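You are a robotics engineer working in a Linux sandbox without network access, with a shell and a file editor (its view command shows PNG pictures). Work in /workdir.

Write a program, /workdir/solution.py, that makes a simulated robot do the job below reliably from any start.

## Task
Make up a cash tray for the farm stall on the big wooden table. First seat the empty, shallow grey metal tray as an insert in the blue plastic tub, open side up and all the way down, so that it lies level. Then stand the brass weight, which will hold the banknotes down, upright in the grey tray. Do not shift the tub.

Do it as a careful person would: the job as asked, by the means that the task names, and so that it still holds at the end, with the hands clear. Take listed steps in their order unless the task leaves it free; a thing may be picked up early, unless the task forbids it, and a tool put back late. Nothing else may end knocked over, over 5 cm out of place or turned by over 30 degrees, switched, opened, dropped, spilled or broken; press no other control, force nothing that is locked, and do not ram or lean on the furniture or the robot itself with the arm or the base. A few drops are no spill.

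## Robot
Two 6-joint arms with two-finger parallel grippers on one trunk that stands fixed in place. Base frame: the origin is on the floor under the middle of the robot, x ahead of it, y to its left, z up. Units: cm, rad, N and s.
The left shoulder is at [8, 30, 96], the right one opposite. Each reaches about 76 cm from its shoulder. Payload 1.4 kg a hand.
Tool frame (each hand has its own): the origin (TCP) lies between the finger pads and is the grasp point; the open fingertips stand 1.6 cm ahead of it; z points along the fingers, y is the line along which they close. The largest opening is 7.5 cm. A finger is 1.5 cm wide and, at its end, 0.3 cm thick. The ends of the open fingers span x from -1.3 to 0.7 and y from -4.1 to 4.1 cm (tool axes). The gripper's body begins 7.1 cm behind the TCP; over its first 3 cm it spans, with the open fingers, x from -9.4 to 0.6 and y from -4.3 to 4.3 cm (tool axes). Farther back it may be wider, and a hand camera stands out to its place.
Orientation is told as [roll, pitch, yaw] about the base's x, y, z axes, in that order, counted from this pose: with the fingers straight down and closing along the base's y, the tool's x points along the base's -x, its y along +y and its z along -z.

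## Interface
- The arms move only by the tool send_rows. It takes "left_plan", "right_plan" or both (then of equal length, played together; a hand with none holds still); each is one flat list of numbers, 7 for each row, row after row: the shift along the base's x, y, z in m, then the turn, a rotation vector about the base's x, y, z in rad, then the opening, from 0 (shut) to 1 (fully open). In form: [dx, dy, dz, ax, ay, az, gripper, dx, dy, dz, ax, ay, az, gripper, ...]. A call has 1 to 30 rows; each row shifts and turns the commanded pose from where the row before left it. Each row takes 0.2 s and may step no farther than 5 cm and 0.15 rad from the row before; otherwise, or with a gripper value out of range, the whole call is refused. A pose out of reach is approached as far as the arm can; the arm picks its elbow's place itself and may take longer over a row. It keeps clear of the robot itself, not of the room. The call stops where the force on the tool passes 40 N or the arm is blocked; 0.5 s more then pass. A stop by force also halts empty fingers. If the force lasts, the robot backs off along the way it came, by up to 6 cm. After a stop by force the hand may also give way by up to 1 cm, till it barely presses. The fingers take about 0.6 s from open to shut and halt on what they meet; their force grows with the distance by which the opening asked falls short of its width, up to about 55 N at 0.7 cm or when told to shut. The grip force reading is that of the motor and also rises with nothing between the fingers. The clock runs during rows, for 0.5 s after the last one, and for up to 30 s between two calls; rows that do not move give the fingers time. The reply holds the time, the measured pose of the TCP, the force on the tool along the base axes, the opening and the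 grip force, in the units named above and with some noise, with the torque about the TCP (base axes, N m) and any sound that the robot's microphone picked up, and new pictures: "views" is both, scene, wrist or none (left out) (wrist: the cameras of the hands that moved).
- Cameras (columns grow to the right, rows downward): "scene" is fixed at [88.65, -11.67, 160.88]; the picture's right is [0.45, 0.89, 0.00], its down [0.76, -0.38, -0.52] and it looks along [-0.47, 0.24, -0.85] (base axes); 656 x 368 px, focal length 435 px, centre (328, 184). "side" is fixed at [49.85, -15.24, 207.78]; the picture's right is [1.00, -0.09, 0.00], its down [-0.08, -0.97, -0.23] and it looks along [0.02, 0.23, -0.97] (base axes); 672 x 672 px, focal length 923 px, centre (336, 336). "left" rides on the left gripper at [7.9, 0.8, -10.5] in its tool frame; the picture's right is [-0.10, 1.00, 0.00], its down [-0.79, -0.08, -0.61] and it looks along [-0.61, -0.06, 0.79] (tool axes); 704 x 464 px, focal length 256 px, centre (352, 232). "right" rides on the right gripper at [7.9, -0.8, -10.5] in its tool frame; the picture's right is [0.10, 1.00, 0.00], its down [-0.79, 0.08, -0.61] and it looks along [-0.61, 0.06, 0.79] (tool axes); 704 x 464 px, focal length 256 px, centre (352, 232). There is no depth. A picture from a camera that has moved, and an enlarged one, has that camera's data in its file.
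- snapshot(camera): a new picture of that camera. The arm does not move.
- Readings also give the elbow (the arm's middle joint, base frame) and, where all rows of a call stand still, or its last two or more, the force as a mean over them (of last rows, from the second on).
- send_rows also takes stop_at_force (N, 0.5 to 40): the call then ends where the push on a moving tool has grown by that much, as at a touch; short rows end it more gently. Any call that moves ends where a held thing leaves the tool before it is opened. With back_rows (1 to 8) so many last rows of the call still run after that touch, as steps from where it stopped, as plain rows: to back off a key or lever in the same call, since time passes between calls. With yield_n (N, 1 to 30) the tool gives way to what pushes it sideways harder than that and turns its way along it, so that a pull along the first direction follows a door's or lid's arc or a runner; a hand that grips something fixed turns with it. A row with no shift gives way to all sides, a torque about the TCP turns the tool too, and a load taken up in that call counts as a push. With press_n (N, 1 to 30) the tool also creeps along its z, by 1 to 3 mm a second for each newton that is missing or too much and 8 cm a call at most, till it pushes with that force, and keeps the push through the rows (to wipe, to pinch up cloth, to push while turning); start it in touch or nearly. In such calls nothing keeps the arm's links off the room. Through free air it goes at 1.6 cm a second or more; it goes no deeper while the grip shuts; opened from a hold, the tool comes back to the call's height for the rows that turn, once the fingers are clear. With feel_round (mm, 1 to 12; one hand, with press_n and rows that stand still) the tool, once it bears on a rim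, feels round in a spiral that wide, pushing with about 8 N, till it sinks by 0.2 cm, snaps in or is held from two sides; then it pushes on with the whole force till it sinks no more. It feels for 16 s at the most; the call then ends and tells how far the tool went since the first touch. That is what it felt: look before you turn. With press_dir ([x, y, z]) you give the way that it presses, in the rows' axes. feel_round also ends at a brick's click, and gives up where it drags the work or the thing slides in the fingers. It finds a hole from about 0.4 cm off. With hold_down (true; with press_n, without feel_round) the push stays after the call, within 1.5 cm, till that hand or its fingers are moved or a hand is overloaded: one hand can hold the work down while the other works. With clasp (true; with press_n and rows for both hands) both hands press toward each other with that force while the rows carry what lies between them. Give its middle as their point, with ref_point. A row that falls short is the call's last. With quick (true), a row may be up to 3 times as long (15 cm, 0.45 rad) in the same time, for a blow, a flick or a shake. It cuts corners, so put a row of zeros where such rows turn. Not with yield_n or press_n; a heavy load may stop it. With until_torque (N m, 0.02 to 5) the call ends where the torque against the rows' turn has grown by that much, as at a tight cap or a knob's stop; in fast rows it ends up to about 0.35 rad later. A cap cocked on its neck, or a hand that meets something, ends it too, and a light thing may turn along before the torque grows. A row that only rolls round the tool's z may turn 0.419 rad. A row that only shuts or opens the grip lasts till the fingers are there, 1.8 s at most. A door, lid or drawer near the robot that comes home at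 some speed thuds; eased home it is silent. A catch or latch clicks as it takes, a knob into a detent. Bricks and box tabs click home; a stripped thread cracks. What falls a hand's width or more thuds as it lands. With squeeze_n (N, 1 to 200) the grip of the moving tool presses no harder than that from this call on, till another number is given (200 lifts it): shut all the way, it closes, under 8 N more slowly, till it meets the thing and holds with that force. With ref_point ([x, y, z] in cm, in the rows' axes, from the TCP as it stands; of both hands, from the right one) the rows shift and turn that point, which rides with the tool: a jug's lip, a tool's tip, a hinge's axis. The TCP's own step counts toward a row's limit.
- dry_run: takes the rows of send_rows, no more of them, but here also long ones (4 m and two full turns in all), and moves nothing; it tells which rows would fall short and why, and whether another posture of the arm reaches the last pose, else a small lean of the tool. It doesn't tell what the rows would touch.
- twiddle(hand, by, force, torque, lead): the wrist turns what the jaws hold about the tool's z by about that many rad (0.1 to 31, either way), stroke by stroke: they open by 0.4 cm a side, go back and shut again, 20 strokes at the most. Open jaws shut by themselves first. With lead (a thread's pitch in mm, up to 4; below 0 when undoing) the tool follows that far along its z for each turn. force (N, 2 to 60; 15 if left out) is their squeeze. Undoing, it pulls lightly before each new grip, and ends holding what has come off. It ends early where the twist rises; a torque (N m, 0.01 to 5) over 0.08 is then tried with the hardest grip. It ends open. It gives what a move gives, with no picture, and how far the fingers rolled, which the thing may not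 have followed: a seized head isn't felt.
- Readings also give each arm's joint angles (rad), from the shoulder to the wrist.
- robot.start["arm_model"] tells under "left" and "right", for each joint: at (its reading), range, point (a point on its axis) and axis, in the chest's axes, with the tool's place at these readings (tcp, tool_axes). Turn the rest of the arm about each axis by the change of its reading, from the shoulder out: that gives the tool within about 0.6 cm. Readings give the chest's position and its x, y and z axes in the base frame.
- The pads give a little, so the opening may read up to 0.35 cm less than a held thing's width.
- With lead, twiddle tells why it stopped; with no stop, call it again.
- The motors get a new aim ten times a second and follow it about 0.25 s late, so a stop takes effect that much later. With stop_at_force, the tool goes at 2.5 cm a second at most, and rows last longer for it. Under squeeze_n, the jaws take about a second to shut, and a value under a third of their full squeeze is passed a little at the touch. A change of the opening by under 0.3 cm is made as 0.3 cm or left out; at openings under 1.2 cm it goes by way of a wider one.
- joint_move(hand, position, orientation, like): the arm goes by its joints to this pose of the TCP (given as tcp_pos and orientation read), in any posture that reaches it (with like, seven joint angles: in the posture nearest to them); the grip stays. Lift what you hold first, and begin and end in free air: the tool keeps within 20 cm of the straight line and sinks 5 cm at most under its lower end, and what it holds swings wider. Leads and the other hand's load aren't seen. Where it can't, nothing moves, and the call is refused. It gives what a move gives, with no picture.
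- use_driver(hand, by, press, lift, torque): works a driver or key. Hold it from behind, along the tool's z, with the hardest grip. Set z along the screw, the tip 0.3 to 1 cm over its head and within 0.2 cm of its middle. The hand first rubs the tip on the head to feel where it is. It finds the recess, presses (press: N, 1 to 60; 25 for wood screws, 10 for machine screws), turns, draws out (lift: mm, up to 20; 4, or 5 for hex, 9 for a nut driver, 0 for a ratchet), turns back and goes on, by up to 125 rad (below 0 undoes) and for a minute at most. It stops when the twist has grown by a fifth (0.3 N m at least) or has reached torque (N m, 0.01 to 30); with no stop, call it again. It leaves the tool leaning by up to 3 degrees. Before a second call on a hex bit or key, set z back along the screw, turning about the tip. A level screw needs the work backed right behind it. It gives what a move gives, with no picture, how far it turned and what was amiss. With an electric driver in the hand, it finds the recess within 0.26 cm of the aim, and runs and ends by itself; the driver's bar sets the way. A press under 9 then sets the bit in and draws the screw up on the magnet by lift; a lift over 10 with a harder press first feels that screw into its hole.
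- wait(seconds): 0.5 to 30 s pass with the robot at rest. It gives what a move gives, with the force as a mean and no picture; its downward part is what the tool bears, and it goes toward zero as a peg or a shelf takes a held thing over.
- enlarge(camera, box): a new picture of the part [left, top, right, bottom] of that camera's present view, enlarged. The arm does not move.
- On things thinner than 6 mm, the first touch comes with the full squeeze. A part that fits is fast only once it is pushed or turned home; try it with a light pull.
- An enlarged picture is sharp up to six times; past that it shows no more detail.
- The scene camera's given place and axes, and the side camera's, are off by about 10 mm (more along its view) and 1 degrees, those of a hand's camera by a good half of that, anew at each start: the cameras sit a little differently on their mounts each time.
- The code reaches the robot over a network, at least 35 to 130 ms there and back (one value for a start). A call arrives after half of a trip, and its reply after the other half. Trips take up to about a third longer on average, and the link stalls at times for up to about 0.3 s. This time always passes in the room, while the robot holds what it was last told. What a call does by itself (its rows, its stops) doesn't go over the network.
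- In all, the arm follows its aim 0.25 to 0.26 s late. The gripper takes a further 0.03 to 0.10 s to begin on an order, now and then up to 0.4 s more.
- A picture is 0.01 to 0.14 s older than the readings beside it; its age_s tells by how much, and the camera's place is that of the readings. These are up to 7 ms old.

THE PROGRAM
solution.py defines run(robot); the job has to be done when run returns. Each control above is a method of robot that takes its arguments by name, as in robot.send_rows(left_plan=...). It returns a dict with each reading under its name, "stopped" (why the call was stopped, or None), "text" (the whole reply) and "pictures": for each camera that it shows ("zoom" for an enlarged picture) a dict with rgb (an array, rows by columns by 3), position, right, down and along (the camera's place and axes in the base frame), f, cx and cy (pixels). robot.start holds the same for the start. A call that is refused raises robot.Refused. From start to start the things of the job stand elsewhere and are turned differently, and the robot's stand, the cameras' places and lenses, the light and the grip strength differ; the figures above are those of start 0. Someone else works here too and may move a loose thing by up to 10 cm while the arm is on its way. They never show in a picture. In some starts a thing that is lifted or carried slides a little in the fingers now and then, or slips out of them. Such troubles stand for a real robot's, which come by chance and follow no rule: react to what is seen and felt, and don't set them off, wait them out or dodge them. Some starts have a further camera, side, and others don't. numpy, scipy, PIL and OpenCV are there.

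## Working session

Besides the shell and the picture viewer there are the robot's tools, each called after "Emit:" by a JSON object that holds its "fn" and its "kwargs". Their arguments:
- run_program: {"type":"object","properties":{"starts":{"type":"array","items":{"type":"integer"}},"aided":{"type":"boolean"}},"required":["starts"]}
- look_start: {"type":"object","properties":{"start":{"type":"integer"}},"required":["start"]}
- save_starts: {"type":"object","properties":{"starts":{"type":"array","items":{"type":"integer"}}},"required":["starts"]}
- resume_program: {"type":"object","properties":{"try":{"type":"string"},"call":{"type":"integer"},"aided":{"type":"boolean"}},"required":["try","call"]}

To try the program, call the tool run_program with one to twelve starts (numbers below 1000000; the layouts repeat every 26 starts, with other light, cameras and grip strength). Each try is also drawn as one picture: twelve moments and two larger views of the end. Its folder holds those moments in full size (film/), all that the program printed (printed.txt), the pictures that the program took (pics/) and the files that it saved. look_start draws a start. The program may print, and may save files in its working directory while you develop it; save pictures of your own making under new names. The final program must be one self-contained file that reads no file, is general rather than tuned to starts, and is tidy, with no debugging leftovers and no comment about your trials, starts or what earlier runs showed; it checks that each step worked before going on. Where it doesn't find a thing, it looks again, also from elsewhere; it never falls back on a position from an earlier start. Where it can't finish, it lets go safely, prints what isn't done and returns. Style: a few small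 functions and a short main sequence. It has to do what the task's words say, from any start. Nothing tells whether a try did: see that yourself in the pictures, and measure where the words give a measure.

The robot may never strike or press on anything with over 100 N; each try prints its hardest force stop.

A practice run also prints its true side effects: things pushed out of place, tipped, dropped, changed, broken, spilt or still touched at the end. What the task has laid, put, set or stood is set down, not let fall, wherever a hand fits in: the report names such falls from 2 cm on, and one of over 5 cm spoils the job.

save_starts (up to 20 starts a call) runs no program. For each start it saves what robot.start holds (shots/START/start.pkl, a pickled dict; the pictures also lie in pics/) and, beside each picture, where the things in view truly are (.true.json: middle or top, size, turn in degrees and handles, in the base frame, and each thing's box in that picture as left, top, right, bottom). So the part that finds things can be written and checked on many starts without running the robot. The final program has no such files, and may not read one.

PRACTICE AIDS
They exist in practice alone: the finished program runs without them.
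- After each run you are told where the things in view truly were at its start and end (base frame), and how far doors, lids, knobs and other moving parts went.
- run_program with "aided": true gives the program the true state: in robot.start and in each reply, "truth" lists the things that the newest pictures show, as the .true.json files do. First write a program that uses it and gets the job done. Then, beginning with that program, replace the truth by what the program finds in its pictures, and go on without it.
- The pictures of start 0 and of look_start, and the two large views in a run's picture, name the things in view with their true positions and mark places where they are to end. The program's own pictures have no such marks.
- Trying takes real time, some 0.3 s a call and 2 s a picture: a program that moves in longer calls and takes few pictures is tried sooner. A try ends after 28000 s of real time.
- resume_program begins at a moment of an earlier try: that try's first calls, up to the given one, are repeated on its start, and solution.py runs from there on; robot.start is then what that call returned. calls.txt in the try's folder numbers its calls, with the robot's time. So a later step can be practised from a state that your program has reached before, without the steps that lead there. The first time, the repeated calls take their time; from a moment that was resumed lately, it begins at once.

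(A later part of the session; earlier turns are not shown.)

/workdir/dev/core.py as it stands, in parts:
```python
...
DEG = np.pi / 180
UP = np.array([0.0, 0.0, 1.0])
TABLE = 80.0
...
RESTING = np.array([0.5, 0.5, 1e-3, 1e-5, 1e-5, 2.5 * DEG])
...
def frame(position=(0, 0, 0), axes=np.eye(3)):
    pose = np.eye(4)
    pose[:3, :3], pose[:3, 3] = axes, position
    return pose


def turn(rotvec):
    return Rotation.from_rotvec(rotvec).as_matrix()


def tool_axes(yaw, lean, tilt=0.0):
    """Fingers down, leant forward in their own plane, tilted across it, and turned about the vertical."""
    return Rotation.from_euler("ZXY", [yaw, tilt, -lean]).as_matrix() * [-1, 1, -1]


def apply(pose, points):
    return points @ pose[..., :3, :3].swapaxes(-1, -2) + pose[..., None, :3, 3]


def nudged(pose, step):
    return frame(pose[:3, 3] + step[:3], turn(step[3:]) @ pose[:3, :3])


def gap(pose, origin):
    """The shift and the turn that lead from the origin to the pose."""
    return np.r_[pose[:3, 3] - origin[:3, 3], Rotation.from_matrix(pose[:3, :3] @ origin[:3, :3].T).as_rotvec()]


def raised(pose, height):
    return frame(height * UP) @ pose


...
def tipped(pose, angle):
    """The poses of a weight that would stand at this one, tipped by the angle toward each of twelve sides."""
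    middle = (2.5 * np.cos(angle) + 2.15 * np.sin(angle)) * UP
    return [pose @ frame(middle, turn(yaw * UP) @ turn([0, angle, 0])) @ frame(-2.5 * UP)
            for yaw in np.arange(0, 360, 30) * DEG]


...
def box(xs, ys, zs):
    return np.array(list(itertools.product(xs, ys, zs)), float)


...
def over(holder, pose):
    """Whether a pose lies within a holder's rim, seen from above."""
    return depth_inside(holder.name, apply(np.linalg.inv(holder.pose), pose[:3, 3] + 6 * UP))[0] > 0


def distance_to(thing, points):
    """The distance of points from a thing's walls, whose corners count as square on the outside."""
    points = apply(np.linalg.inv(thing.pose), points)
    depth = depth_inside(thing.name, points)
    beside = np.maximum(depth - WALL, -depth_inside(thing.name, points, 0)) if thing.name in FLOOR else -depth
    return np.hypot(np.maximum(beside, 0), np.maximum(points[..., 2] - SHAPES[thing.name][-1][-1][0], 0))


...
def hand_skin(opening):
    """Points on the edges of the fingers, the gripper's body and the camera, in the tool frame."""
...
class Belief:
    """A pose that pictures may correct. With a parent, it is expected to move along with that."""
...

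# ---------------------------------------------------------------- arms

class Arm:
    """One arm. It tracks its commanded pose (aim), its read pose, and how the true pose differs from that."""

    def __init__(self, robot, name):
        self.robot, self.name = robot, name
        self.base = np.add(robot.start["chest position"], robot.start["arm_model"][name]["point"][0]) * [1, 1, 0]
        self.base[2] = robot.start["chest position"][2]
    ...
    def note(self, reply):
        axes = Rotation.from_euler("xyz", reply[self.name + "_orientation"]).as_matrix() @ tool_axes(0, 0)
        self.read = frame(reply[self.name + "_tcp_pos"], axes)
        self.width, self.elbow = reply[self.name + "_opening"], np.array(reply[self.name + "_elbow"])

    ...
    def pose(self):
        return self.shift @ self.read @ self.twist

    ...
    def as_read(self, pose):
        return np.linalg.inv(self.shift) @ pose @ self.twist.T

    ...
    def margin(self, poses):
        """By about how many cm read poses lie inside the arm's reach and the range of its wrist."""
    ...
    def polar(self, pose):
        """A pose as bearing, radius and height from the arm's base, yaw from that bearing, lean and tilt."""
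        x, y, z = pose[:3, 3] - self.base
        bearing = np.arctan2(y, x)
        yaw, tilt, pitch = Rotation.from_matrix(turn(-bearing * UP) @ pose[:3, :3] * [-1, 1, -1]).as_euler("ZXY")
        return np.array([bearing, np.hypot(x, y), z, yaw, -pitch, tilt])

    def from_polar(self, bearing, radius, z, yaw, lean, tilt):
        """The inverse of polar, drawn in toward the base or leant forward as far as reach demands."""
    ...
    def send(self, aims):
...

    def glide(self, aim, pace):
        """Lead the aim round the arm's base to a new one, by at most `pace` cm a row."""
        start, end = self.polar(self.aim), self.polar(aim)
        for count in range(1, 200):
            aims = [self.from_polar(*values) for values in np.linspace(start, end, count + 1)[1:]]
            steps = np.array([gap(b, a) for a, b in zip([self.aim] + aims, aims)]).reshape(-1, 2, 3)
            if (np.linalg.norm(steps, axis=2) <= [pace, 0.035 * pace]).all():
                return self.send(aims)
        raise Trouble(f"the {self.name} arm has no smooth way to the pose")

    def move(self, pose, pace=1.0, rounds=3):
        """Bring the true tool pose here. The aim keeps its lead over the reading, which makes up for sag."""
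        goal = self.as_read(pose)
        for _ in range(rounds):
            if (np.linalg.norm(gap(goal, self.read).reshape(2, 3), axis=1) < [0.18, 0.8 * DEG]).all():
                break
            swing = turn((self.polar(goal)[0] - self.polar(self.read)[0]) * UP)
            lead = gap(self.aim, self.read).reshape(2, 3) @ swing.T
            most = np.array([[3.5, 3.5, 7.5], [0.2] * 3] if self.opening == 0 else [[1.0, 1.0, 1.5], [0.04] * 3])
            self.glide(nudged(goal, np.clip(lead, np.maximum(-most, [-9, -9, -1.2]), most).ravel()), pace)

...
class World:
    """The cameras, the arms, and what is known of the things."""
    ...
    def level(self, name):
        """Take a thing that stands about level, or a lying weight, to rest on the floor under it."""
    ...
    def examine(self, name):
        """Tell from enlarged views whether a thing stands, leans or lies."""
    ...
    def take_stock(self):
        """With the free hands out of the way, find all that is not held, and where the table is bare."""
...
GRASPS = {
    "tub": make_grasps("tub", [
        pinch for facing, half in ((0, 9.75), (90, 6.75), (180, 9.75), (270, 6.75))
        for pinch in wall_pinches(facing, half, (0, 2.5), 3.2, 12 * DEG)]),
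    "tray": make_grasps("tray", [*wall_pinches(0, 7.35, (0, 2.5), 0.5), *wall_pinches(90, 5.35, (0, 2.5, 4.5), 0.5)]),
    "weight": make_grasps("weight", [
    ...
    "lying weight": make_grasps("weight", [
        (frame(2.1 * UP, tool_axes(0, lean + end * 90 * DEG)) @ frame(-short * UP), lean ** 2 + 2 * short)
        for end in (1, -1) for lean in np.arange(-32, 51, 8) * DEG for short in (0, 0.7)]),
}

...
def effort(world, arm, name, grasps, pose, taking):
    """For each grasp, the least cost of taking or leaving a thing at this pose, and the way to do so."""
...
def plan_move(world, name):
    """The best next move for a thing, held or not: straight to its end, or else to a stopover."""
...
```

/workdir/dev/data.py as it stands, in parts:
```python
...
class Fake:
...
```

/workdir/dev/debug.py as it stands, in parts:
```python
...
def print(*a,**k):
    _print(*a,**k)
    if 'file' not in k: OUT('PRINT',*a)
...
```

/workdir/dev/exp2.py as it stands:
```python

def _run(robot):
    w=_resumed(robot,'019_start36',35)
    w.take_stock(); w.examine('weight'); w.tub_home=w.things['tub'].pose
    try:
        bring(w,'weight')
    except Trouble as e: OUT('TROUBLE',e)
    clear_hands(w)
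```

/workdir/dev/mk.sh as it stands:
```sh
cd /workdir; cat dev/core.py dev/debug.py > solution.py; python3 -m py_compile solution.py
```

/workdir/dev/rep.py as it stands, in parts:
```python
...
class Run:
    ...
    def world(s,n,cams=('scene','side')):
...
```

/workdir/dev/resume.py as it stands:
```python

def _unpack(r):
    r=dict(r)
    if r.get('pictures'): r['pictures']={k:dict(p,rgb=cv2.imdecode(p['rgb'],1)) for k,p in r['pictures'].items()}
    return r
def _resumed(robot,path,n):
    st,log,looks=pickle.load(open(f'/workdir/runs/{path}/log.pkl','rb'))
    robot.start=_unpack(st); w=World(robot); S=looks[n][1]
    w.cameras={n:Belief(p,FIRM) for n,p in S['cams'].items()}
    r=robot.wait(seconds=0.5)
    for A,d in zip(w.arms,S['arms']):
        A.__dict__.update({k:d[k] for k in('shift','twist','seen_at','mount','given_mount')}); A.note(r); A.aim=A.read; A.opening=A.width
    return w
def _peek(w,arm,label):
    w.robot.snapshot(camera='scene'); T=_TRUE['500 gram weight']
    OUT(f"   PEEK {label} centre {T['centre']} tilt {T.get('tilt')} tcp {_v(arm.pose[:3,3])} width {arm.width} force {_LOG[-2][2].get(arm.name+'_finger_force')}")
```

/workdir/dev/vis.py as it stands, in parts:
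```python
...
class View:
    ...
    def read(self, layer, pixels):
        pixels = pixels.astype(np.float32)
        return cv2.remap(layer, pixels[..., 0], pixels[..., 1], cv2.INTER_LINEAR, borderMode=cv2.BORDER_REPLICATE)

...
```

```bash
cd /workdir; export OMP_NUM_THREADS=1; cat > dev/t104.py <<'E'
from rep import *
r=Run('runs/022_start104'); w,arm,name=r.world(16)
for a in w.arms: a.held=None
r.i=159; core.Arm.park=lambda s:None
for a in w.arms: a.note(r.log[160][2] if 'left_tcp_pos' in r.log[160][2] else r.log[159][2])
w.take_stock(); w.examine('weight'); t=w.things['weight']; print(t.pose.round(2))
G=GRASPS['lying weight']
for a in w.arms:
    c,ways=effort(w,a,'weight',G,t.pose,True); print(a.name,c.round(1))
    tools=t.pose@G.ways@G.tools[:,None]
    m=a.margin(a.as_read(tools)); print(m.max(1).round(1)); print(a.margin(a.as_read(raised(tools,8))).max(1).round(1))
pickle.dump((dict(things={n:t.pose for n,t in w.things.items()}),w.bare),open('/tmp/w104.pkl','wb'))
E
python3 dev/t104.py
```

```text
[[ 0.   -0.49  0.87 68.25]
 [ 0.    0.87  0.49 -9.27]
 [-1.    0.    0.   82.15]
 [ 0.    0.    0.    1.  ]]
left [inf inf inf inf inf inf inf inf inf inf inf inf inf inf inf inf inf inf
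 inf inf inf inf inf inf inf inf inf inf inf inf inf inf inf inf inf inf
 inf inf inf inf inf inf inf inf]
[-12.2 -12.   -9.7  -9.5  -7.4  -7.1  -5.3  -4.8  -3.3  -2.8  -1.6  -1.
  -0.2   0.5   0.9   1.6   1.6   2.3   1.8   2.5   1.7   2.3   1.2   1.9
   1.7   2.4   1.8   2.5   1.5   2.1   0.8   1.3  -0.3   0.2  -1.8  -1.4
  -3.6  -3.3  -5.6  -5.4  -8.9  -9.2 -20.1 -20.4]
[-11.5 -11.3  -9.   -8.7  -6.6  -6.2  -4.4  -3.9  -2.4  -1.8  -0.6  -0.
   0.9   1.5   2.    2.6   2.7   3.4   3.    3.7   2.8   3.5   2.3   3.
   2.9   3.6   3.    3.6   2.6   3.2   1.8   2.4   0.7   1.2  -0.8  -0.4
  -2.7  -2.4  -4.9  -4.7  -8.5  -8.8 -20.2 -20.5]
right [inf inf inf inf inf inf inf inf inf inf inf inf inf inf inf inf inf inf
 inf inf inf inf inf inf inf inf inf inf inf inf inf inf inf inf inf inf
 inf inf inf inf inf inf inf inf]
[-31.5 -31.9 -28.8 -29.2 -25.9 -26.2 -22.7 -22.9 -19.3 -19.3 -13.2 -13.6
  -8.5  -8.4  -5.9  -5.7  -3.4  -3.1  -0.9  -0.4   1.4   2.    4.1   4.4
   2.4   2.6  -0.2  -0.6  -6.7  -7.2 -14.  -14.5 -15.1 -15.  -17.7 -17.8
 -20.7 -21.  -23.9 -24.3 -26.9 -27.4 -29.7 -30.2]
[-32.1 -32.6 -29.7 -30.  -26.9 -27.2 -23.8 -24.  -20.2 -20.4 -12.9 -13.4
  -7.7  -7.6  -4.9  -4.7  -2.5  -2.2  -0.2   0.2   2.    2.5   4.9   5.1
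   3.3   3.1   0.4   0.4  -4.3  -4.8 -13.8 -14.2 -15.4 -15.6 -18.6 -18.9
 -21.9 -22.3 -25.  -25.4 -27.8 -28.3 -30.3 -30.9]
```

```bash
cd /workdir; export OMP_NUM_THREADS=1; cat >> dev/t104.py <<'E'
a=w.arms[1]; tools=t.pose@G.ways@G.tools[:,None]; m=a.margin(a.as_read(tools))
skin=hand_skin(5.8)
for i,j in zip(*np.nonzero((m>-2.5)&(tools[...,2,2]<0))):
    T=tools[i,j]; pts=apply(T,skin)
    print(i,j,'m',m[i,j].round(1),'polar',a.polar(T)[1].round(1),(a.polar(T)[3:]/DEG).round(),'table',(pts[:,2]-TABLE-0.3)[skin[:,2]<-3].min().round(1),'tips',apply(T,box((-0.8,0.6),(-2.9,2.9),[1.6]))[:,2].min().round(1))
E
python3 dev/t104.py | tail -40
```

```text
18 23 m -1.4 polar 67.7 [ 11.  40. -84.] table -3.2 tips 79.1
18 24 m -0.9 polar 67.7 [ 11.  40. -72.] table -2.0 tips 78.9
18 25 m -1.0 polar 67.7 [ 11.  40. -60.] table -1.1 tips 78.8
18 26 m -1.5 polar 67.7 [ 11.  40. -48.] table -0.2 tips 78.9
18 27 m -2.0 polar 67.7 [ 11.  40. -36.] table 0.8 tips 79.1
19 23 m -1.0 polar 67.1 [ 10.  40. -84.] table -3.2 tips 79.2
19 24 m -0.4 polar 67.1 [ 10.  40. -72.] table -1.9 tips 79.1
19 25 m -0.6 polar 67.2 [ 10.  40. -60.] table -0.8 tips 79.1
19 26 m -1.0 polar 67.2 [ 10.  40. -48.] table 0.2 tips 79.3
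19 27 m -1.6 polar 67.2 [ 10.  40. -36.] table 1.3 tips 79.6
19 28 m -2.2 polar 67.2 [ 10.  40. -24.] table 2.4 tips 80.0
20 0 m -1.1 polar 67.7 [11. 48.  0.] table 1.4 tips 80.6
20 1 m -1.8 polar 67.7 [11. 48. 12.] table 1.2 tips 80.1
20 23 m 0.7 polar 67.7 [ 11.  48. -84.] table -3.3 tips 79.1
20 24 m 1.3 polar 67.7 [ 11.  48. -72.] table -2.2 tips 78.9
20 25 m 1.4 polar 67.7 [ 11.  48. -60.] table -1.2 tips 78.9
20 26 m 1.2 polar 67.7 [ 11.  48. -48.] table -0.4 tips 79.0
20 27 m 0.8 polar 67.7 [ 11.  48. -36.] table 0.5 tips 79.2
20 28 m 0.2 polar 67.7 [ 11.  48. -24.] table 1.0 tips 79.6
20 29 m -0.4 polar 67.7 [ 11.  48. -12.] table 1.2 tips 80.1
21 0 m -0.6 polar 67.2 [11. 48.  0.] table 1.9 tips 81.1
21 1 m -1.4 polar 67.2 [11. 48. 12.] table 1.7 tips 80.5
21 2 m -2.2 polar 67.2 [11. 48. 24.] table 1.4 tips 80.0
21 23 m 1.2 polar 67.1 [ 10.  48. -84.] table -3.2 tips 79.2
21 24 m 1.8 polar 67.1 [ 10.  48. -72.] table -2.1 tips 79.1
21 25 m 2.0 polar 67.1 [ 10.  48. -60.] table -1.0 tips 79.1
21 26 m 1.7 polar 67.1 [ 10.  48. -48.] table -0.1 tips 79.3
21 27 m 1.3 polar 67.1 [ 10.  48. -36.] table 0.9 tips 79.6
21 28 m 0.7 polar 67.1 [ 10.  48. -24.] table 1.4 tips 80.0
21 29 m 0.1 polar 67.1 [ 11.  48. -12.] table 1.7 tips 80.5
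22 8 m 4.1 polar 67.7 [-169.  -32.   84.] table -3.7 tips 79.1
22 9 m -1.8 polar 67.7 [-169.  -32.   72.] table -3.3 tips 78.8
22 22 m -0.7 polar 67.7 [-169.  -32.  -84.] table -3.7 tips 79.1
23 8 m 4.4 polar 67.2 [-170.  -32.   84.] table -3.6 tips 79.1
23 9 m -2.0 polar 67.2 [-170.  -32.   72.] table -3.1 tips 79.0
23 22 m -0.6 polar 67.4 [-169.  -32.  -84.] table -3.6 tips 79.1
24 8 m 2.4 polar 67.7 [-169.  -24.   84.] table -3.5 tips 79.1
25 8 m 2.6 polar 67.3 [-170.  -24.   84.] table -3.4 tips 79.1
26 8 m -0.2 polar 67.7 [-169.  -16.   84.] table -3.3 tips 79.1
27 8 m -0.6 polar 67.4 [-170.  -16.   84.] table -3.3 tips 79.2
```

```bash
cd /workdir; export OMP_NUM_THREADS=1; cat dev/slips.py | head -30; timeout 500 python3 dev/slips.py 'runs/0*' 2>&1 | cut -c1-220 | grep -i weight
```

```text
import pickle,glob,numpy as np,sys
for p in sorted(sum([glob.glob(a) for a in sys.argv[1:]],[])):
    try: st,log,looks=pickle.load(open(p+'/log.pkl','rb'))
    except Exception as e: continue
    g=None; n=0
    for i,(k,kw,r) in enumerate(log):
        if k!='send_rows': continue
        a='left' if 'left_plan' in kw else 'right'; op=kw[a+'_plan'][-1]
        if op==0 and g is None: g=(np.array(r[a+'_tcp_pos']),r['clock'],r[a+'_opening'],i); n+=1
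        if op>0: g=None
        if g and r['stopped'] and 'left the tool' in r['stopped']:
            d=np.array(r[a+'_tcp_pos'])-g[0]
            print(p[5:],'grip',n,'weight' if g[2]>2 else 'tray  ','call',i,'dxy %.1f dz %.1f dt %.1f'%(np.hypot(*d[:2]),d[2],r['clock']-g[1]),r['stopped'][:18],'of',len(kw[a+'_plan'])//7)
010_start0 grip 4 weight call 263 dxy 1.8 dz 6.7 dt 7.4 stopped in row 4 ( of 4
010_start0 grip 5 weight call 301 dxy 1.6 dz 7.4 dt 8.4 stopped in row 1 ( of 2
011_start26 grip 2 weight call 143 dxy 7.9 dz 14.2 dt 17.3 stopped in row 5 ( of 8
011_start26 grip 3 weight call 185 dxy 2.1 dz 11.9 dt 11.7 stopped in row 5 ( of 5
011_start27 grip 3 weight call 168 dxy 2.2 dz 7.1 dt 7.1 stopped in row 1 ( of 3
011_start30 grip 5 weight call 342 dxy 1.9 dz 6.3 dt 7.7 stopped in row 1 ( of 3
011_start36 grip 2 weight call 165 dxy 1.8 dz 12.9 dt 12.1 stopped in row 5 ( of 5
011_start37 grip 5 weight call 293 dxy 1.6 dz 6.4 dt 8.1 stopped in row 1 ( of 2
014_start36 grip 4 weight call 215 dxy 0.2 dz 0.5 dt 2.3 stopped in row 2 ( of 2
014_start36 grip 5 weight call 254 dxy 0.5 dz 5.2 dt 6.2 stopped in row 1 ( of 1
014_start36 grip 6 weight call 294 dxy 1.9 dz 6.8 dt 8.8 stopped in row 3 ( of 3
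014_start36 grip 7 weight call 331 dxy 1.0 dz 3.0 dt 5.0 stopped in row 3 ( of 3
014_start36 grip 8 weight call 394 dxy 0.5 dz 4.2 dt 6.8 stopped in row 1 ( of 1
014_start36 grip 9 weight call 429 dxy 0.7 dz 4.4 dt 5.9 stopped in row 3 ( of 3
014_start36 grip 10 weight call 472 dxy 1.6 dz 7.5 dt 11.6 stopped in row 1 ( of 1
015_start56 grip 2 weight call 148 dxy 9.5 dz 12.7 dt 14.6 stopped in row 6 ( of 10
015_start61 grip 2 weight call 122 dxy 2.0 dz 10.8 dt 10.5 stopped in row 5 ( of 5
015_start61 grip 3 weight call 153 dxy 0.1 dz 1.1 dt 1.9 stopped in row 2 ( of 2
015_start61 grip 5 weight call 214 dxy 0.2 dz 1.2 dt 2.6 stopped in row 2 ( of 2
015_start61 grip 6 weight call 242 dxy 0.3 dz 1.0 dt 2.6 stopped in row 2 ( of 2
015_start61 grip 7 weight call 272 dxy 0.4 dz 0.9 dt 2.8 stopped in row 2 ( of 2
015_start61 grip 8 weight call 309 dxy 1.7 dz 4.4 dt 7.1 stopped in row 1 ( of 3
015_start61 grip 9 weight call 345 dxy 1.4 dz 3.5 dt 6.9 stopped in row 1 ( of 1
015_start61 grip 10 weight call 384 dxy 3.0 dz 5.5 dt 7.8 stopped in row 3 ( of 3
015_start61 grip 11 weight call 413 dxy 0.5 dz 1.0 dt 2.6 stopped in row 2 ( of 2
015_start61 grip 12 weight call 446 dxy 1.3 dz 3.5 dt 6.3 stopped in row 1 ( of 1
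015_start61 grip 13 weight call 475 dxy 0.3 dz 0.8 dt 2.4 stopped in row 2 ( of 2
015_start63 grip 2 weight call 156 dxy 25.3 dz 6.7 dt 37.1 stopped in row 3 ( of 3
016_start61 grip 1 weight call 27 dxy 0.4 dz 1.5 dt 2.1 stopped in row 1 ( of 1
016_start61 grip 2 weight call 65 dxy 3.7 dz 5.5 dt 6.4 stopped in row 3 ( of 3
019_start36 grip 6 weight call 276 dxy 1.9 dz 11.2 dt 12.8 stopped in row 5 ( of 5
019_start36 grip 7 weight call 326 dxy 15.6 dz 11.0 dt 29.4 stopped in row 24  of 30
022_start104 grip 2 weight call 116 dxy 2.3 dz 8.8 dt 8.3 stopped in row 3 ( of 3
022_start104 grip 3 weight call 154 dxy 2.1 dz 13.6 dt 12.7 stopped in row 5 ( of 5
022_start84 grip 2 weight call 128 dxy 1.7 dz 7.6 dt 8.2 stopped in row 1 ( of 4
```

```bash
cd /workdir; export OMP_NUM_THREADS=1; cat > dev/tfar.py <<'E'
from tplan import *
import os
def worlds():
    if not os.path.exists('/tmp/worlds.pkl'):
        out=[]
        for s in range(13):
            r,w=world(s); out.append(({n:t.pose for n,t in w.things.items()},w.bare))
        pickle.dump(out,open('/tmp/worlds.pkl','wb'))
    for s,(poses,bare) in enumerate(pickle.load(open('/tmp/worlds.pkl','rb'))):
        w=World(Fake(s)); w.bare=bare; w.things={n:Belief(p,RESTING,n) for n,p in poses.items()}
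        w.things['tray'].pose=poses['tub']@frame([0.5,0,0.4]); yield s,w
def cases(n,seed=0):
    rng=np.random.default_rng(seed)
    for s,w in worlds():
        t=w.things['weight']; p0=t.pose; tub=w.things['tub'].pose
        for k in range(n):
            while True:
                p=frame(p0[:3,3]+[*rng.normal(0,4,2),0]+(tub[:3,3]-p0[:3,3])*rng.uniform(0,0.6)*(rng.random()<0.3),turn(rng.uniform(0,6.3)*UP))
                t.pose=tipped(p,90*DEG)[0]; pts=apply(t.pose,np.vstack(t.parts))
                if distance_to(w.things['tub'],pts).min()>0.1 and not over(w.things['tub'],p) and p[0,3]>45: break
            w.level('weight'); yield s,w,distance_to(w.things['tub'],pts).min()
if __name__=='__main__':
    rows=[]
    for s,w,d in cases(30):
        t=w.things['weight']; c=min(effort(w,a,'weight',GRASPS['lying weight'],t.pose,True)[0].min() for a in w.arms)
        mid=apply(t.pose,2.1*UP[None])[0]; r=min(np.linalg.norm((mid-a.base)[:2]) for a in w.arms)
        rows.append((s,r,d,c<np.inf))
    R=np.array(rows); print('feasible',R[:,3].mean())
    for lo,hi in((0,50),(50,54),(54,58),(58,62),(62,66),(66,90)):
        for a,b in((0,2),(2,5),(5,99)):
            m=(R[:,1]>=lo)&(R[:,1]<hi)&(R[:,2]>=a)&(R[:,2]<b)
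            print(f'r {lo}-{hi} tub {a}-{b}: n={m.sum()} fail={(m&(R[:,3]==0)).sum()}')
E
time python3 dev/tfar.py
```

```text
feasible 0.9538461538461539
r 0-50 tub 0-2: n=7 fail=0
r 0-50 tub 2-5: n=18 fail=0
r 0-50 tub 5-99: n=180 fail=0
r 50-54 tub 0-2: n=9 fail=0
r 50-54 tub 2-5: n=19 fail=0
r 50-54 tub 5-99: n=68 fail=0
r 54-58 tub 0-2: n=3 fail=1
r 54-58 tub 2-5: n=6 fail=0
r 54-58 tub 5-99: n=37 fail=1
r 58-62 tub 0-2: n=2 fail=0
r 58-62 tub 2-5: n=3 fail=0
r 58-62 tub 5-99: n=15 fail=3
r 62-66 tub 0-2: n=1 fail=1
r 62-66 tub 2-5: n=3 fail=1
r 62-66 tub 5-99: n=13 fail=6
r 66-90 tub 0-2: n=0 fail=0
r 66-90 tub 2-5: n=1 fail=1
r 66-90 tub 5-99: n=5 fail=4
real	0m37.647s
user	0m37.386s
sys	0m0.200s
```

```bash
cd /workdir; export OMP_NUM_THREADS=1; python3 - <<'E'
p='dev/core.py'; s=open(p).read()
def rep(a,b):
    global s
    assert s.count(a)==1,(s.count(a),a); s=s.replace(a,b)
rep("""        (frame(2.1 * UP, tool_axes(0, lean + end * 90 * DEG)) @ frame(-short * UP), lean ** 2 + 2 * short)
        for end in (1, -1) for lean in np.arange(-32, 51, 8) * DEG for short in (0, 0.7)]),
""","""        (frame((2.1 - end * near) * UP, tool_axes(0, lean + end * 90 * DEG)) @ frame(-short * UP),
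         lean ** 2 + 2 * short + 2 * near)
        for near, short, leans in ((0, 0, (-32, 51, 8)), (0, 0.7, (-32, 51, 8)), (1, 0.7, (34, 55, 5)))
        for end in (1, -1) for lean in np.arange(*leans) * DEG]),
""")
open(p,'w').write(s)
E
python3 dev/tfar.py | grep -v fail=0; cat >> dev/t104.py <<'E'
t0=time.time(); p=plan_move(w,'weight'); print(time.time()-t0,p.arm.name,p.take[:3,3].round(1),p.arm.polar(t.pose@p.take).round(2),p.arm.margin(p.arm.as_read(t.pose@p.take)),(w.things['tray'].pose@p.rest).round(2))
E
python3 dev/t104.py | tail -5
```

```text
feasible 0.9666666666666667
r 54-58 tub 5-99: n=37 fail=1
r 58-62 tub 5-99: n=15 fail=2
r 62-66 tub 0-2: n=1 fail=1
r 62-66 tub 5-99: n=13 fail=6
r 66-90 tub 5-99: n=5 fail=3
48 29 m 3.1 polar 66.1 [ 11.  54. -12.] table 0.2 tips 80.6
25.099177598953247 right [-0.4  0.1  0.6] [  0.32  66.16 -13.4    0.19   0.86  -0.21] 1.4239656158747422 [[ 0.35 -0.79 -0.5  55.25]
 [ 0.2  -0.46  0.87 -8.17]
 [-0.91 -0.41  0.   82.15]
 [ 0.    0.    0.    1.  ]]
```

```bash
cd /workdir; sed -n 158,166p runs/022_start104/calls.txt; sed -i "s/_resumed(robot,'019_start36',35)/_resumed(robot,'022_start104',16)/" dev/exp2.py; cat dev/core.py dev/debug.py dev/resume.py dev/exp2.py > solution.py; python3 -m py_compile solution.py
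```

```text
158 179.6 s send_rows
159 181.6 s send_rows
160 186.9 s send_rows
161 187.7 s send_rows
162 187.8 s snapshot
163 188.0 s snapshot
164 189.1 s enlarge
165 189.2 s enlarge
166 204.4 s snapshot
```

Emit:
{"fn": "resume_program", "kwargs": {"try": "022_start104", "call": 163, "aided": true}}

```text
start 104: the program ran to its end; ended at 539 s after 297 calls; force stops 0; side effects: none; picture: runs/023_start104/film.png
truly, at the start (base frame, cm): nut catch tray middle [58.9, 34.2, 81.0], turned 101.0 degrees; blue tray top [61.4, 13.9, 80.4], turned 54.0 degrees; 500 gram weight middle [66.1, -10.8, 83.0], turned -161.0 degrees; plastic tub middle [61.4, 13.9, 82.7], turned 54.0 degrees
truly, at the end (base frame, cm): nut catch tray middle [61.9, 14.3, 81.4], turned 144.0 degrees; blue tray top [61.4, 13.9, 80.4], turned 54.0 degrees; 500 gram weight middle [61.6, 14.4, 83.8], turned -76.0 degrees
the right arm has no smooth way to the pose; looking again
the weight slipped out of the fingers; looking again
the weight slipped out of the fingers; looking again
```

```bash
cd /workdir; cut -c1-190 runs/023_start104/out.txt | grep -v "^      t" | grep -v "^FIND.*\(tub\|tray\)" | head -120
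```

```text
FIND call 3 weight [69.99 -7.94 80.00] yaw -0.1 tilt 0.0 | err [-1.01 -0.64 0.75] yaw 59.9 T tilt 90
EXAMINE call 5 weight [68.26 -9.28 82.15] yaw 29.5 tilt 90.0 | err [-0.18 -0.53 -0.05] yaw 89.5 T tilt 90 axis [0.87 0.49 0.00] cpu 0.9
PLAN weight call 5 right tcp [-0.4 0.1 0.6] r=66.2 yaw,lean,tilt=[11 49 -12] m=1.4 -> rest [-41.3 -21.9 1.8] tip 90 cpu 15.7
   move right z=91.0 calls 1 err [-0.86 -0.11 0.35][0.4 -0.5 -0.4] lead [0.39 -0.06 -0.35][-0.4 0.5 0.4] m 0.4
   move right z=90.1 calls 2 err [-0.41 -0.09 -1.16][0.1 0.4 0.1] lead [0.47 -0.30 0.96][-0.2 -0.6 0.4] m 0.4
 LOOK 0 call 11 t=214.3 cpu 1.6 right tub:0.90/0.76/0.78=0.86 tray:0.77/0.00/0.52=0.75 weight:0.60/0.00/0.62=0.64 hand+[0.01 0.14 -0.19][0.2 -0.4 -0.1] w=5.81
      weight [68.24 -9.45 82.15] yaw -137.9 tilt 90.0 | err [-0.21 -0.68 -0.05] yaw -77.9 T tilt 90
   move right z=87.1 calls 3 err [-0.03 -0.03 -0.27][-0.2 0.3 0.1] lead [0.31 -0.28 -0.64][0.0 0.5 0.2] m 0.5
 LOOK 1 call 17 t=219.4 cpu 1.6 right tub:0.91/0.76/0.77=0.85 tray:0.77/0.00/0.16=0.76 weight:0.60/0.00/0.56=0.61 hand+[0.03 -0.02 -0.10][0.3 -0.2 -0.1] w=5.81
      weight [68.19 -9.40 82.15] yaw -139.0 tilt 90.0 | err [-0.25 -0.63 -0.05] yaw -79.0 T tilt 90
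   move right z=82.6 calls 2 err [0.05 -0.03 -0.04][0.1 -0.0 -0.1] lead [0.20 -0.18 -0.77][-0.2 0.5 0.3] m 1.2
 LOOK 2 call 22 t=223.8 cpu 1.4 right tub:0.90/0.75/0.79=0.86 tray:0.76/0.00/0.00=0.76 weight:0.70/0.00/0.79=0.79 hand+[0.05 -0.17 -0.06][-0.1 0.1 -0.1] w=5.81
      weight [68.23 -9.43 82.15] yaw -141.3 tilt 90.0 | err [-0.22 -0.64 -0.05] yaw -81.3 T tilt 90
   move right z=82.6 calls 3 err [0.03 -0.03 -0.22][-0.1 -0.1 -0.0] lead [0.14 0.09 -0.02][0.3 0.7 0.5] m 1.2
   grip 0 -> 4.26 drift [-0.06 -0.11 0.05][0.1 0.7 -0.0] at z=82.43
   move right z=83.4 calls 6 err [-0.26 -0.05 -0.66][-0.2 0.8 0.1] lead [2.31 0.63 4.61][2.3 -6.7 0.4] m 0.9
   move right z=85.9 calls 3 err [0.02 0.01 -0.02][-0.0 0.3 0.1] lead [2.48 0.72 5.62][2.9 -8.7 0.1] m 0.4
 LOOK 3 call 38 t=238.3 cpu 1.4 right tub:0.90/0.75/0.74=0.83 tray:0.76/0.00/0.00=0.76 weight:0.73/0.00/0.74=0.80 hand+[-0.15 0.01 -0.25][0.1 0.2 0.2] w=4.26
      weight [68.06 -9.38 85.48] yaw 171.1 tilt 90.4 | err [-0.20 -0.69 0.06] yaw 53.1 T tilt 91
      grasp [0.27 -0.14 -0.08][0.0 0.5 0.3]
PRINT the right arm has no smooth way to the pose; looking again
   move right z=82.5 calls 3 err [0.01 -0.07 -0.11][-0.1 0.0 -0.1] lead [2.41 0.74 4.16][2.4 -7.2 0.1] m 0.9
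   grip 5.8 -> 5.85 drift [0.02 0.03 0.06][-0.1 -0.1 0.0] at z=82.24
   move right z=83.7 calls 2 err [-0.18 0.01 -0.37][-0.0 0.7 -0.1] lead [0.49 0.00 1.48][0.3 -1.1 0.1] m 1.1
   move right z=89.7 calls 1 err [-0.26 -0.10 0.07][0.2 -0.1 0.0] lead [0.28 -0.06 1.41][0.1 -1.0 0.1] m 0.3
   move right z=91.0 calls 1 err [-0.15 -0.12 -0.04][0.1 -0.2 0.0] lead [0.19 -0.03 1.45][0.0 -0.8 0.0] m 0.2
   move right z=100.0 calls 2 err [-0.28 0.25 0.04][0.4 0.4 -0.0] lead [0.23 -0.06 0.18][0.3 -0.3 0.3] m 8.4
FIND call 51 weight [69.96 -7.83 80.00] yaw -0.1 tilt 0.0 | err [-0.94 -0.63 0.75] yaw 59.9 T tilt 90
EXAMINE call 53 weight [68.23 -9.16 82.15] yaw 29.2 tilt 90.0 | err [-0.10 -0.52 -0.05] yaw 89.2 T tilt 90 axis [0.87 0.49 0.00] cpu 0.9
PLAN weight call 53 right tcp [-0.4 0.1 0.6] r=66.2 yaw,lean,tilt=[11 49 -12] m=1.3 -> rest [-22.0 -7.1 1.8] tip 90 cpu 16.9
   move right z=91.0 calls 1 err [-0.35 0.15 0.36][1.7 -1.9 0.1] lead [0.52 0.02 -0.18][-0.3 0.1 0.6] m 0.3
   move right z=90.1 calls 2 err [0.06 0.15 -0.47][0.7 -1.3 0.6] lead [0.24 -0.31 -0.31][-0.5 0.5 0.3] m 0.2
 LOOK 4 call 59 t=290.8 cpu 1.5 right tub:0.90/0.77/0.80=0.87 tray:0.77/0.00/0.48=0.74 weight:0.58/0.00/0.64=0.63 hand+[0.04 0.14 0.08][0.1 0.0 0.2] w=5.85
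      weight [68.18 -9.31 82.15] yaw -145.5 tilt 90.0 | err [-0.15 -0.67 -0.05] yaw -85.5 T tilt 90
   move right z=87.1 calls 3 err [-0.11 -0.15 -0.94][-0.3 0.6 0.1] lead [0.32 -0.04 0.84][0.3 -0.5 -0.2] m 0.7
 LOOK 5 call 65 t=295.7 cpu 1.4 right tub:0.91/0.76/0.78=0.86 tray:0.76/0.00/0.00=0.76 weight:0.60/0.00/0.60=0.63 hand+[-0.08 0.04 -0.10][0.2 -0.2 -0.1] w=5.85
      weight [68.17 -9.28 82.15] yaw -142.8 tilt 90.0 | err [-0.16 -0.64 -0.05] yaw -82.8 T tilt 90
   move right z=82.6 calls 3 err [0.05 0.09 -0.26][0.2 -0.3 -0.2] lead [-0.01 -0.22 -0.38][-0.5 0.8 0.4] m 1.3
 LOOK 6 call 71 t=301.1 cpu 1.4 right tub:0.90/0.74/0.78=0.86 tray:0.76/0.00/0.00=0.76 weight:0.68/0.00/0.77=0.77 hand+[0.10 -0.22 -0.05][-0.1 0.3 0.0] w=5.81
      weight [68.21 -9.34 82.15] yaw -143.7 tilt 90.0 | err [-0.13 -0.68 -0.05] yaw -83.7 T tilt 90
   move right z=82.6 calls 3 err [0.05 -0.03 -0.16][-0.1 -0.4 0.0] lead [-0.25 -0.02 0.31][-0.3 1.1 0.7] m 1.5
   grip 0 -> 4.26 drift [-0.11 -0.08 -0.08][-0.1 0.3 0.3] at z=82.36
   move right z=83.4 calls 6 err [-0.37 -0.16 -0.54][-0.3 1.5 0.2] lead [2.46 0.98 4.82][2.8 -8.0 0.5] m 1.2
   move right z=85.9 calls 3 err [-0.07 -0.02 -0.25][-0.2 0.5 -0.1] lead [2.45 0.69 6.81][3.0 -9.2 0.1] m 0.8
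 LOOK 7 call 87 t=315.7 cpu 1.4 right tub:0.90/0.76/0.71=0.81 tray:0.77/0.00/0.00=0.77 weight:0.75/0.00/0.76=0.82 hand+[-0.14 0.07 -0.23][-0.0 -0.2 0.1] w=4.26
      weight [67.93 -9.21 85.28] yaw -148.2 tilt 90.4 | err [-0.21 -0.64 0.16] yaw -85.2 T tilt 91
      grasp [0.35 -0.18 -0.08][-0.3 0.0 -0.2]
   move right z=90.2 calls 3 err [-0.59 -0.17 0.96][0.3 -0.5 0.3] lead [2.11 0.49 5.64][2.7 -8.4 0.1] m 0.2
 LOOK 8 call 93 t=321.1 cpu 1.3 right tub:0.89/0.69/0.81=0.86 tray:0.76/0.00/0.49=0.70 weight:0.73/0.00/0.75=0.80 hand+[-0.12 0.17 -0.02][0.3 0.5 0.2] w=4.26
      weight [67.49 -9.36 91.10] yaw 83.7 tilt 89.6 | err [-0.26 -0.67 0.02] yaw -36.3 T tilt 90
      grasp [0.36 -0.18 -0.06][-0.3 0.0 -0.2]
PLAN weight call 93 right tcp [-0.1 -0.1 0.5] r=65.4 yaw,lean,tilt=[12 49 -12] m=0.7 -> rest [-38.5 -20.2 1.7] tip 90 cpu 8.6 r=50.1 yaw,lean,tilt=[89 49 -12] m=5.0
   move right z=90.2 calls 3 err [0.10 -0.03 0.16][-0.2 -0.5 0.2] lead [1.02 1.03 2.19][3.6 -3.4 0.8] m 2.5
 LOOK 9 call 99 t=337.4 cpu 0.5 right weight:0.70/0.71/0.73=0.80 hand+[1.05 -0.24 0.52][0.6 0.0 -1.0] w=4.22
      weight [57.28 -29.85 90.81] yaw 41.0 tilt 89.6 | err [0.02 -0.50 0.03] yaw 44.0 T tilt 90
      grasp [0.34 -0.04 0.02][-0.3 0.0 -0.2]
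   move right z=90.3 calls 3 err [-0.09 0.13 0.71][0.3 -0.4 0.2] lead [0.96 0.73 2.40][2.1 -3.8 0.7] m 3.7
 LOOK 10 call 105 t=340.9 cpu 0.6 right weight:0.64/0.73/0.71=0.77 hand+[-0.04 -0.00 -0.08][0.0 0.1 -0.1] w=4.22
      weight [55.87 -29.36 90.76] yaw 48.9 tilt 89.7 | err [-0.04 -0.51 0.08] yaw 50.9 T tilt 91
      grasp [0.33 -0.05 0.01][-0.3 0.0 -0.2]
   STOPPED stopped in row 2 (right hand): the held thing left the tool; the commanded pose is now the measured one
PRINT the weight slipped out of the fingers; looking again
   grip 2.0 -> 2.01 drift [-0.01 0.04 0.00][0.0 0.1 -0.1] at z=89.98
   move right z=91.5 calls 2 err [-0.03 -0.02 -0.10][-0.1 0.0 0.2] lead [0.28 -0.05 0.91][-0.1 -1.2 0.0] m 4.0
   move right z=97.5 calls 1 err [0.17 -0.03 0.94][-0.2 -1.4 0.1] lead [0.11 -0.02 -0.03][0.1 0.3 -0.1] m 1.6
   move right z=100.0 calls 2 err [-0.08 0.04 -0.04][0.1 -0.0 -0.1] lead [-0.19 0.02 -0.20][0.1 0.5 -0.2] m 9.0
FIND call 114 weight [59.22 -35.00 80.00] yaw 0.1 tilt 0.0 | err [0.72 1.20 -0.05] yaw -74.9 T tilt 0
EXAMINE call 116 weight [58.75 -36.04 80.00] yaw 2.6 tilt 0.0 | err [0.25 0.16 -0.05] yaw -72.4 T tilt 0 axis [0.00 0.00 1.00] cpu 0.6
PLAN weight call 116 right tcp [0.0 0.0 2.4] r=53.1 yaw,lean,tilt=[-3 35 0] m=9.8 -> rest [-21.0 -4.8 -0.4] tip 0 cpu 1.0
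   move right z=91.0 calls 1 err [-0.60 -0.15 0.05][-0.3 0.6 0.1] lead [0.43 0.05 -0.25][0.1 -0.1 -0.3] m 7.3
   move right z=89.9 calls 2 err [0.25 -0.07 0.07][0.1 -0.4 -0.0] lead [-0.01 0.19 -0.49][0.1 0.5 -0.2] m 7.6
 LOOK 11 call 122 t=362.1 cpu 0.5 right weight:0.66/0.00/0.73=0.73 hand+[-0.60 0.83 -0.10][1.2 0.8 -0.3] w=7.49
      weight [58.56 -36.63 80.00] yaw 2.8 tilt 0.0 | err [0.06 -0.43 -0.05] yaw -72.2 T tilt 0
   move right z=86.9 calls 3 err [-0.06 -0.06 -0.30][-0.3 -0.0 0.1] lead [-0.06 -0.12 -0.34][0.5 0.7 -0.0] m 8.6
 LOOK 12 call 128 t=366.1 cpu 0.5 right weight:0.69/0.00/0.75=0.77 hand+[-0.15 0.13 -0.07][0.2 0.1 0.0] w=7.49
      weight [58.51 -36.71 80.00] yaw 2.8 tilt 0.0 | err [0.01 -0.51 -0.05] yaw -72.2 T tilt 0
   move right z=82.4 calls 2 err [-0.04 -0.07 -0.12][0.0 0.1 -0.3] lead [-0.10 -0.13 -0.72][0.6 0.8 0.1] m 9.6
 LOOK 13 call 133 t=369.4 cpu 0.5 right weight:0.55/0.00/0.69=0.70 hand+[-0.21 0.09 0.05][0.1 -0.1 0.0] w=7.49
      weight [58.51 -36.67 80.00] yaw 2.8 tilt 0.0 | err [0.01 -0.47 -0.05] yaw -72.2 T tilt 0
   move right z=82.4 calls 2 err [-0.01 -0.05 -0.09][0.0 0.2 0.1] lead [0.16 -0.11 -0.26][0.4 0.3 -0.2] m 9.2
   grip 0 -> 4.22 drift [0.08 -0.03 0.09][0.2 -0.1 -0.2] at z=82.40
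   move right z=83.4 calls 6 err [-0.06 -0.07 -0.13][0.0 0.2 -0.2] lead [2.43 -0.35 4.02][-0.5 -6.9 0.2] m 8.7
   STOPPED stopped in row 3 (right hand): the held thing left the tool; the commanded pose is now the measured one
PRINT the weight slipped out of the fingers; looking again
   grip 2.0 -> 2.01 drift [0.01 0.07 -0.03][-0.1 0.0 -0.0] at z=89.46
   move right z=91.0 calls 2 err [0.13 -0.03 0.15][0.0 0.1 0.0] lead [0.13 -0.07 1.03][-0.0 -1.1 -0.0] m 7.4
   move right z=97.0 calls 1 err [0.08 -0.08 -0.33][0.0 0.1 0.0] lead [0.05 0.01 1.36][-0.1 -1.2 -0.0] m 5.1
   move right z=100.0 calls 2 err [-0.42 0.17 -0.04][0.5 0.6 0.2] lead [-0.10 -0.06 -0.12][0.0 -0.2 -0.1] m 9.6
FIND call 151 weight [58.02 -37.83 80.00] yaw 0.1 tilt 0.0 | err [-0.38 -1.63 -0.05] yaw -74.9 T tilt 0
EXAMINE call 153 weight [58.14 -37.35 80.00] yaw -0.4 tilt 0.0 | err [-0.26 -1.15 -0.05] yaw -75.4 T tilt 0 axis [0.00 0.00 1.00] cpu 0.6
PLAN weight call 153 right tcp [0.0 0.0 2.4] r=52.7 yaw,lean,tilt=[8 35 0] m=9.8 -> rest [-21.0 -4.8 -0.4] tip 0 cpu 1.2
   move right z=91.0 calls 1 err [-0.41 -0.04 -0.11][0.1 0.2 -0.3] lead [0.36 -0.06 -0.01][0.0 -0.3 0.2] m 7.5
   move right z=89.9 calls 1 err [0.03 -0.00 0.08][0.0 0.2 0.1] lead [0.33 -0.06 -0.10][0.0 -0.5 0.1] m 7.5
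 LOOK 14 call 158 t=397.4 cpu 0.5 right weight:0.67/0.00/0.72=0.73 hand+[0.09 -0.33 0.04][-0.4 -0.3 -0.1] w=7.49
      weight [58.37 -36.75 80.00] yaw -0.3 tilt 0.0 | err [-0.03 -0.55 -0.05] yaw -75.3 T tilt 0
   move right z=86.9 calls 3 err [0.13 0.05 -0.11][0.2 -0.1 -0.1] lead [-0.27 0.20 -0.66][-0.0 1.1 0.0] m 8.5
 LOOK 15 call 164 t=401.5 cpu 0.5 right weight:0.66/0.00/0.74=0.74 hand+[-0.06 -0.02 -0.11][0.1 -0.1 -0.1] w=7.49
      weight [58.38 -36.71 80.00] yaw -0.2 tilt 0.0 | err [-0.02 -0.51 -0.05] yaw -75.2 T tilt 0
   move right z=82.4 calls 2 err [-0.01 0.04 -0.07][-0.2 -0.1 0.1] lead [-0.21 -0.08 -0.80][0.2 0.7 0.1] m 9.8
 LOOK 16 call 169 t=404.9 cpu 0.5 right weight:0.56/0.00/0.69=0.71 hand+[-0.20 0.17 -0.00][0.2 -0.0 0.0] w=7.49
      weight [58.35 -36.76 80.00] yaw -0.1 tilt 0.0 | err [-0.05 -0.56 -0.05] yaw -75.1 T tilt 0
   move right z=82.4 calls 3 err [0.13 -0.11 -0.01][-0.1 -0.1 -0.0] lead [-0.20 -0.04 -0.50][0.3 0.7 -0.1] m 9.4
   grip 0 -> 4.14 drift [0.01 0.04 0.00][-0.0 0.0 0.1] at z=82.39
   move right z=83.4 calls 6 err [0.04 0.01 -0.27][-0.0 0.2 -0.0] lead [2.29 -0.22 4.04][-0.6 -7.2 0.1] m 8.9
   move right z=85.9 calls 3 err [0.09 0.06 0.31][0.1 -0.3 0.2] lead [1.69 -0.19 3.45][-0.5 -5.8 0.2] m 8.4
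 LOOK 17 call 185 t=418.3 cpu 0.5 right weight:0.64/0.00/0.71=0.73 hand+[-0.09 0.08 -0.13][0.0 0.0 -0.1] w=4.14
      weight [58.48 -36.59 83.74] yaw 0.0 tilt 0.3 | err [0.06 -0.40 0.09] yaw -75.0 T tilt 1
      grasp [0.03 -0.08 -0.06][-0.1 -0.1 0.1]
   move right z=90.3 calls 2 err [-0.02 0.05 -0.11][0.1 0.4 0.2] lead [1.87 -0.38 4.25][-0.6 -7.0 0.1] m 6.7
 LOOK 18 call 190 t=421.6 cpu 0.5 right weight:0.65/0.00/0.71=0.74 hand+[-0.05 0.10 -0.09][0.0 -0.1 -0.0] w=4.14
      weight [58.28 -36.61 87.80] yaw 0.0 tilt 0.4 | err [-0.00 -0.41 0.05] yaw -75.0 T tilt 0
      grasp [0.02 -0.08 -0.07][-0.0 -0.2 0.1]
PLAN weight call 190 right tcp [0.0 -0.1 2.3] r=52.7 yaw,lean,tilt=[7 35 0] m=7.2 -> rest [-21.0 -4.8 -0.4] tip 0 cpu 0.6 r=53.7 yaw,lean,tilt=[-2 35 -0] m=8.3
   move right z=90.3 calls 3 err [0.13 0.04 0.31][-0.1 -0.3 -0.1] lead [1.15 0.71 1.79][2.0 -3.8 0.1] m 5.9
 LOOK 19 call 196 t=428.8 cpu 1.7 right tub:0.86/0.79/0.79=0.83 tray:0.74/0.75/0.58=0.71 weight:0.25/0.00/0.71=0.66 hand+[0.19 -0.37 -0.37][-0.0 0.3 0.5] w=3.99
      weight [53.71 -6.59 87.66] yaw 24.4 tilt 0.1 | err [0.01 -0.29 -0.09] yaw -73.6 T tilt 2
      grasp [0.68 -0.09 0.21][-0.1 -0.2 0.1]
   move right z=88.7 calls 3 err [0.02 -0.02 -0.24][-0.0 0.0 -0.1] lead [1.52 0.69 2.69][2.4 -4.6 -0.3] m 6.4
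 LOOK 20 call 202 t=433.4 cpu 1.8 right tub:0.88/0.75/0.83=0.85 tray:0.74/0.74/0.65=0.75 weight:0.46/0.00/0.73=0.73 hand+[-0.06 -0.01 -0.07][0.1 0.0 0.2] w=3.99
      weight [53.37 -6.37 85.83] yaw 24.1 tilt 0.1 | err [-0.02 -0.37 -0.02] yaw -72.9 T tilt 2
```

```bash
cd /workdir; python3 - <<'E'
p='dev/core.py'; s=open(p).read()
a=s.index("    def glide(self, aim, pace):"); b=s.index("    def move(self, pose")
s=s[:a]+'''    def glide(self, aim, pace):
        """Lead the aim round the arm's base to a new one, by about `pace` cm a row."""
        aims = [self.aim]
        for values in np.linspace(self.polar(self.aim), self.polar(aim), rows_for(gap(aim, self.aim), pace) + 1)[1:]:
            step = gap(self.from_polar(*values), aims[-1])
            count = rows_for(step, 1.2 * pace)
            aims += [nudged(aims[-1], step * (row + 1) / count) for row in range(count)]
        self.send(aims[1:])

'''+s[b:]
s=s.replace('''# ---------------------------------------------------------------- arms

''','''# ---------------------------------------------------------------- arms

def rows_for(step, pace):
    """How many rows a shift and turn take at this many cm a row."""
    return int((np.linalg.norm(step.reshape(2, 3), axis=1) / [pace, 0.035 * pace]).max()) + 1


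''')
open(p,'w').write(s)
E
awk 'length>120' dev/core.py; sh dev/mk.sh; for d in runs/022*; do echo $d $(grep -c LOOK $d/out.txt) $(grep -E "^ LOOK" $d/out.txt | grep -oE "(tray|weight|tub):[^ ]*=[0-9.]+" | awk -F'[:=]' '{if(!($1 in m)||$3<m[$1])m[$1]=$3} END{for(k in m)printf "%s %s ",k,m[k]}'); done
```

```text
runs/022_start104 17 tub 0.68 weight 0.58 tray 0.63
runs/022_start106 21 tub 0.71 weight 0.43 tray 0.54
runs/022_start81 32 tub 0.59 weight 0.09 tray 0.62
runs/022_start82 30 tub 0.76 weight 0.57 tray 0.47
runs/022_start83 22 tub 0.77 weight 0.00 tray 0.15
runs/022_start84 26 tub 0.80 weight 0.59 tray 0.62
runs/022_start85 21 tub 0.57 weight 0.58 tray 0.59
runs/022_start86 21 tub 0.19 weight 0.00 tray 0.00
runs/022_start87 33 tub 0.67 weight 0.47 tray 0.06
runs/022_start88 22 tub 0.73 weight 0.59 tray 0.11
runs/022_start89 42 tub 0.66 weight 0.53 tray 0.29
runs/022_start90 32 tub 0.70 weight 0.57 tray 0.10
```

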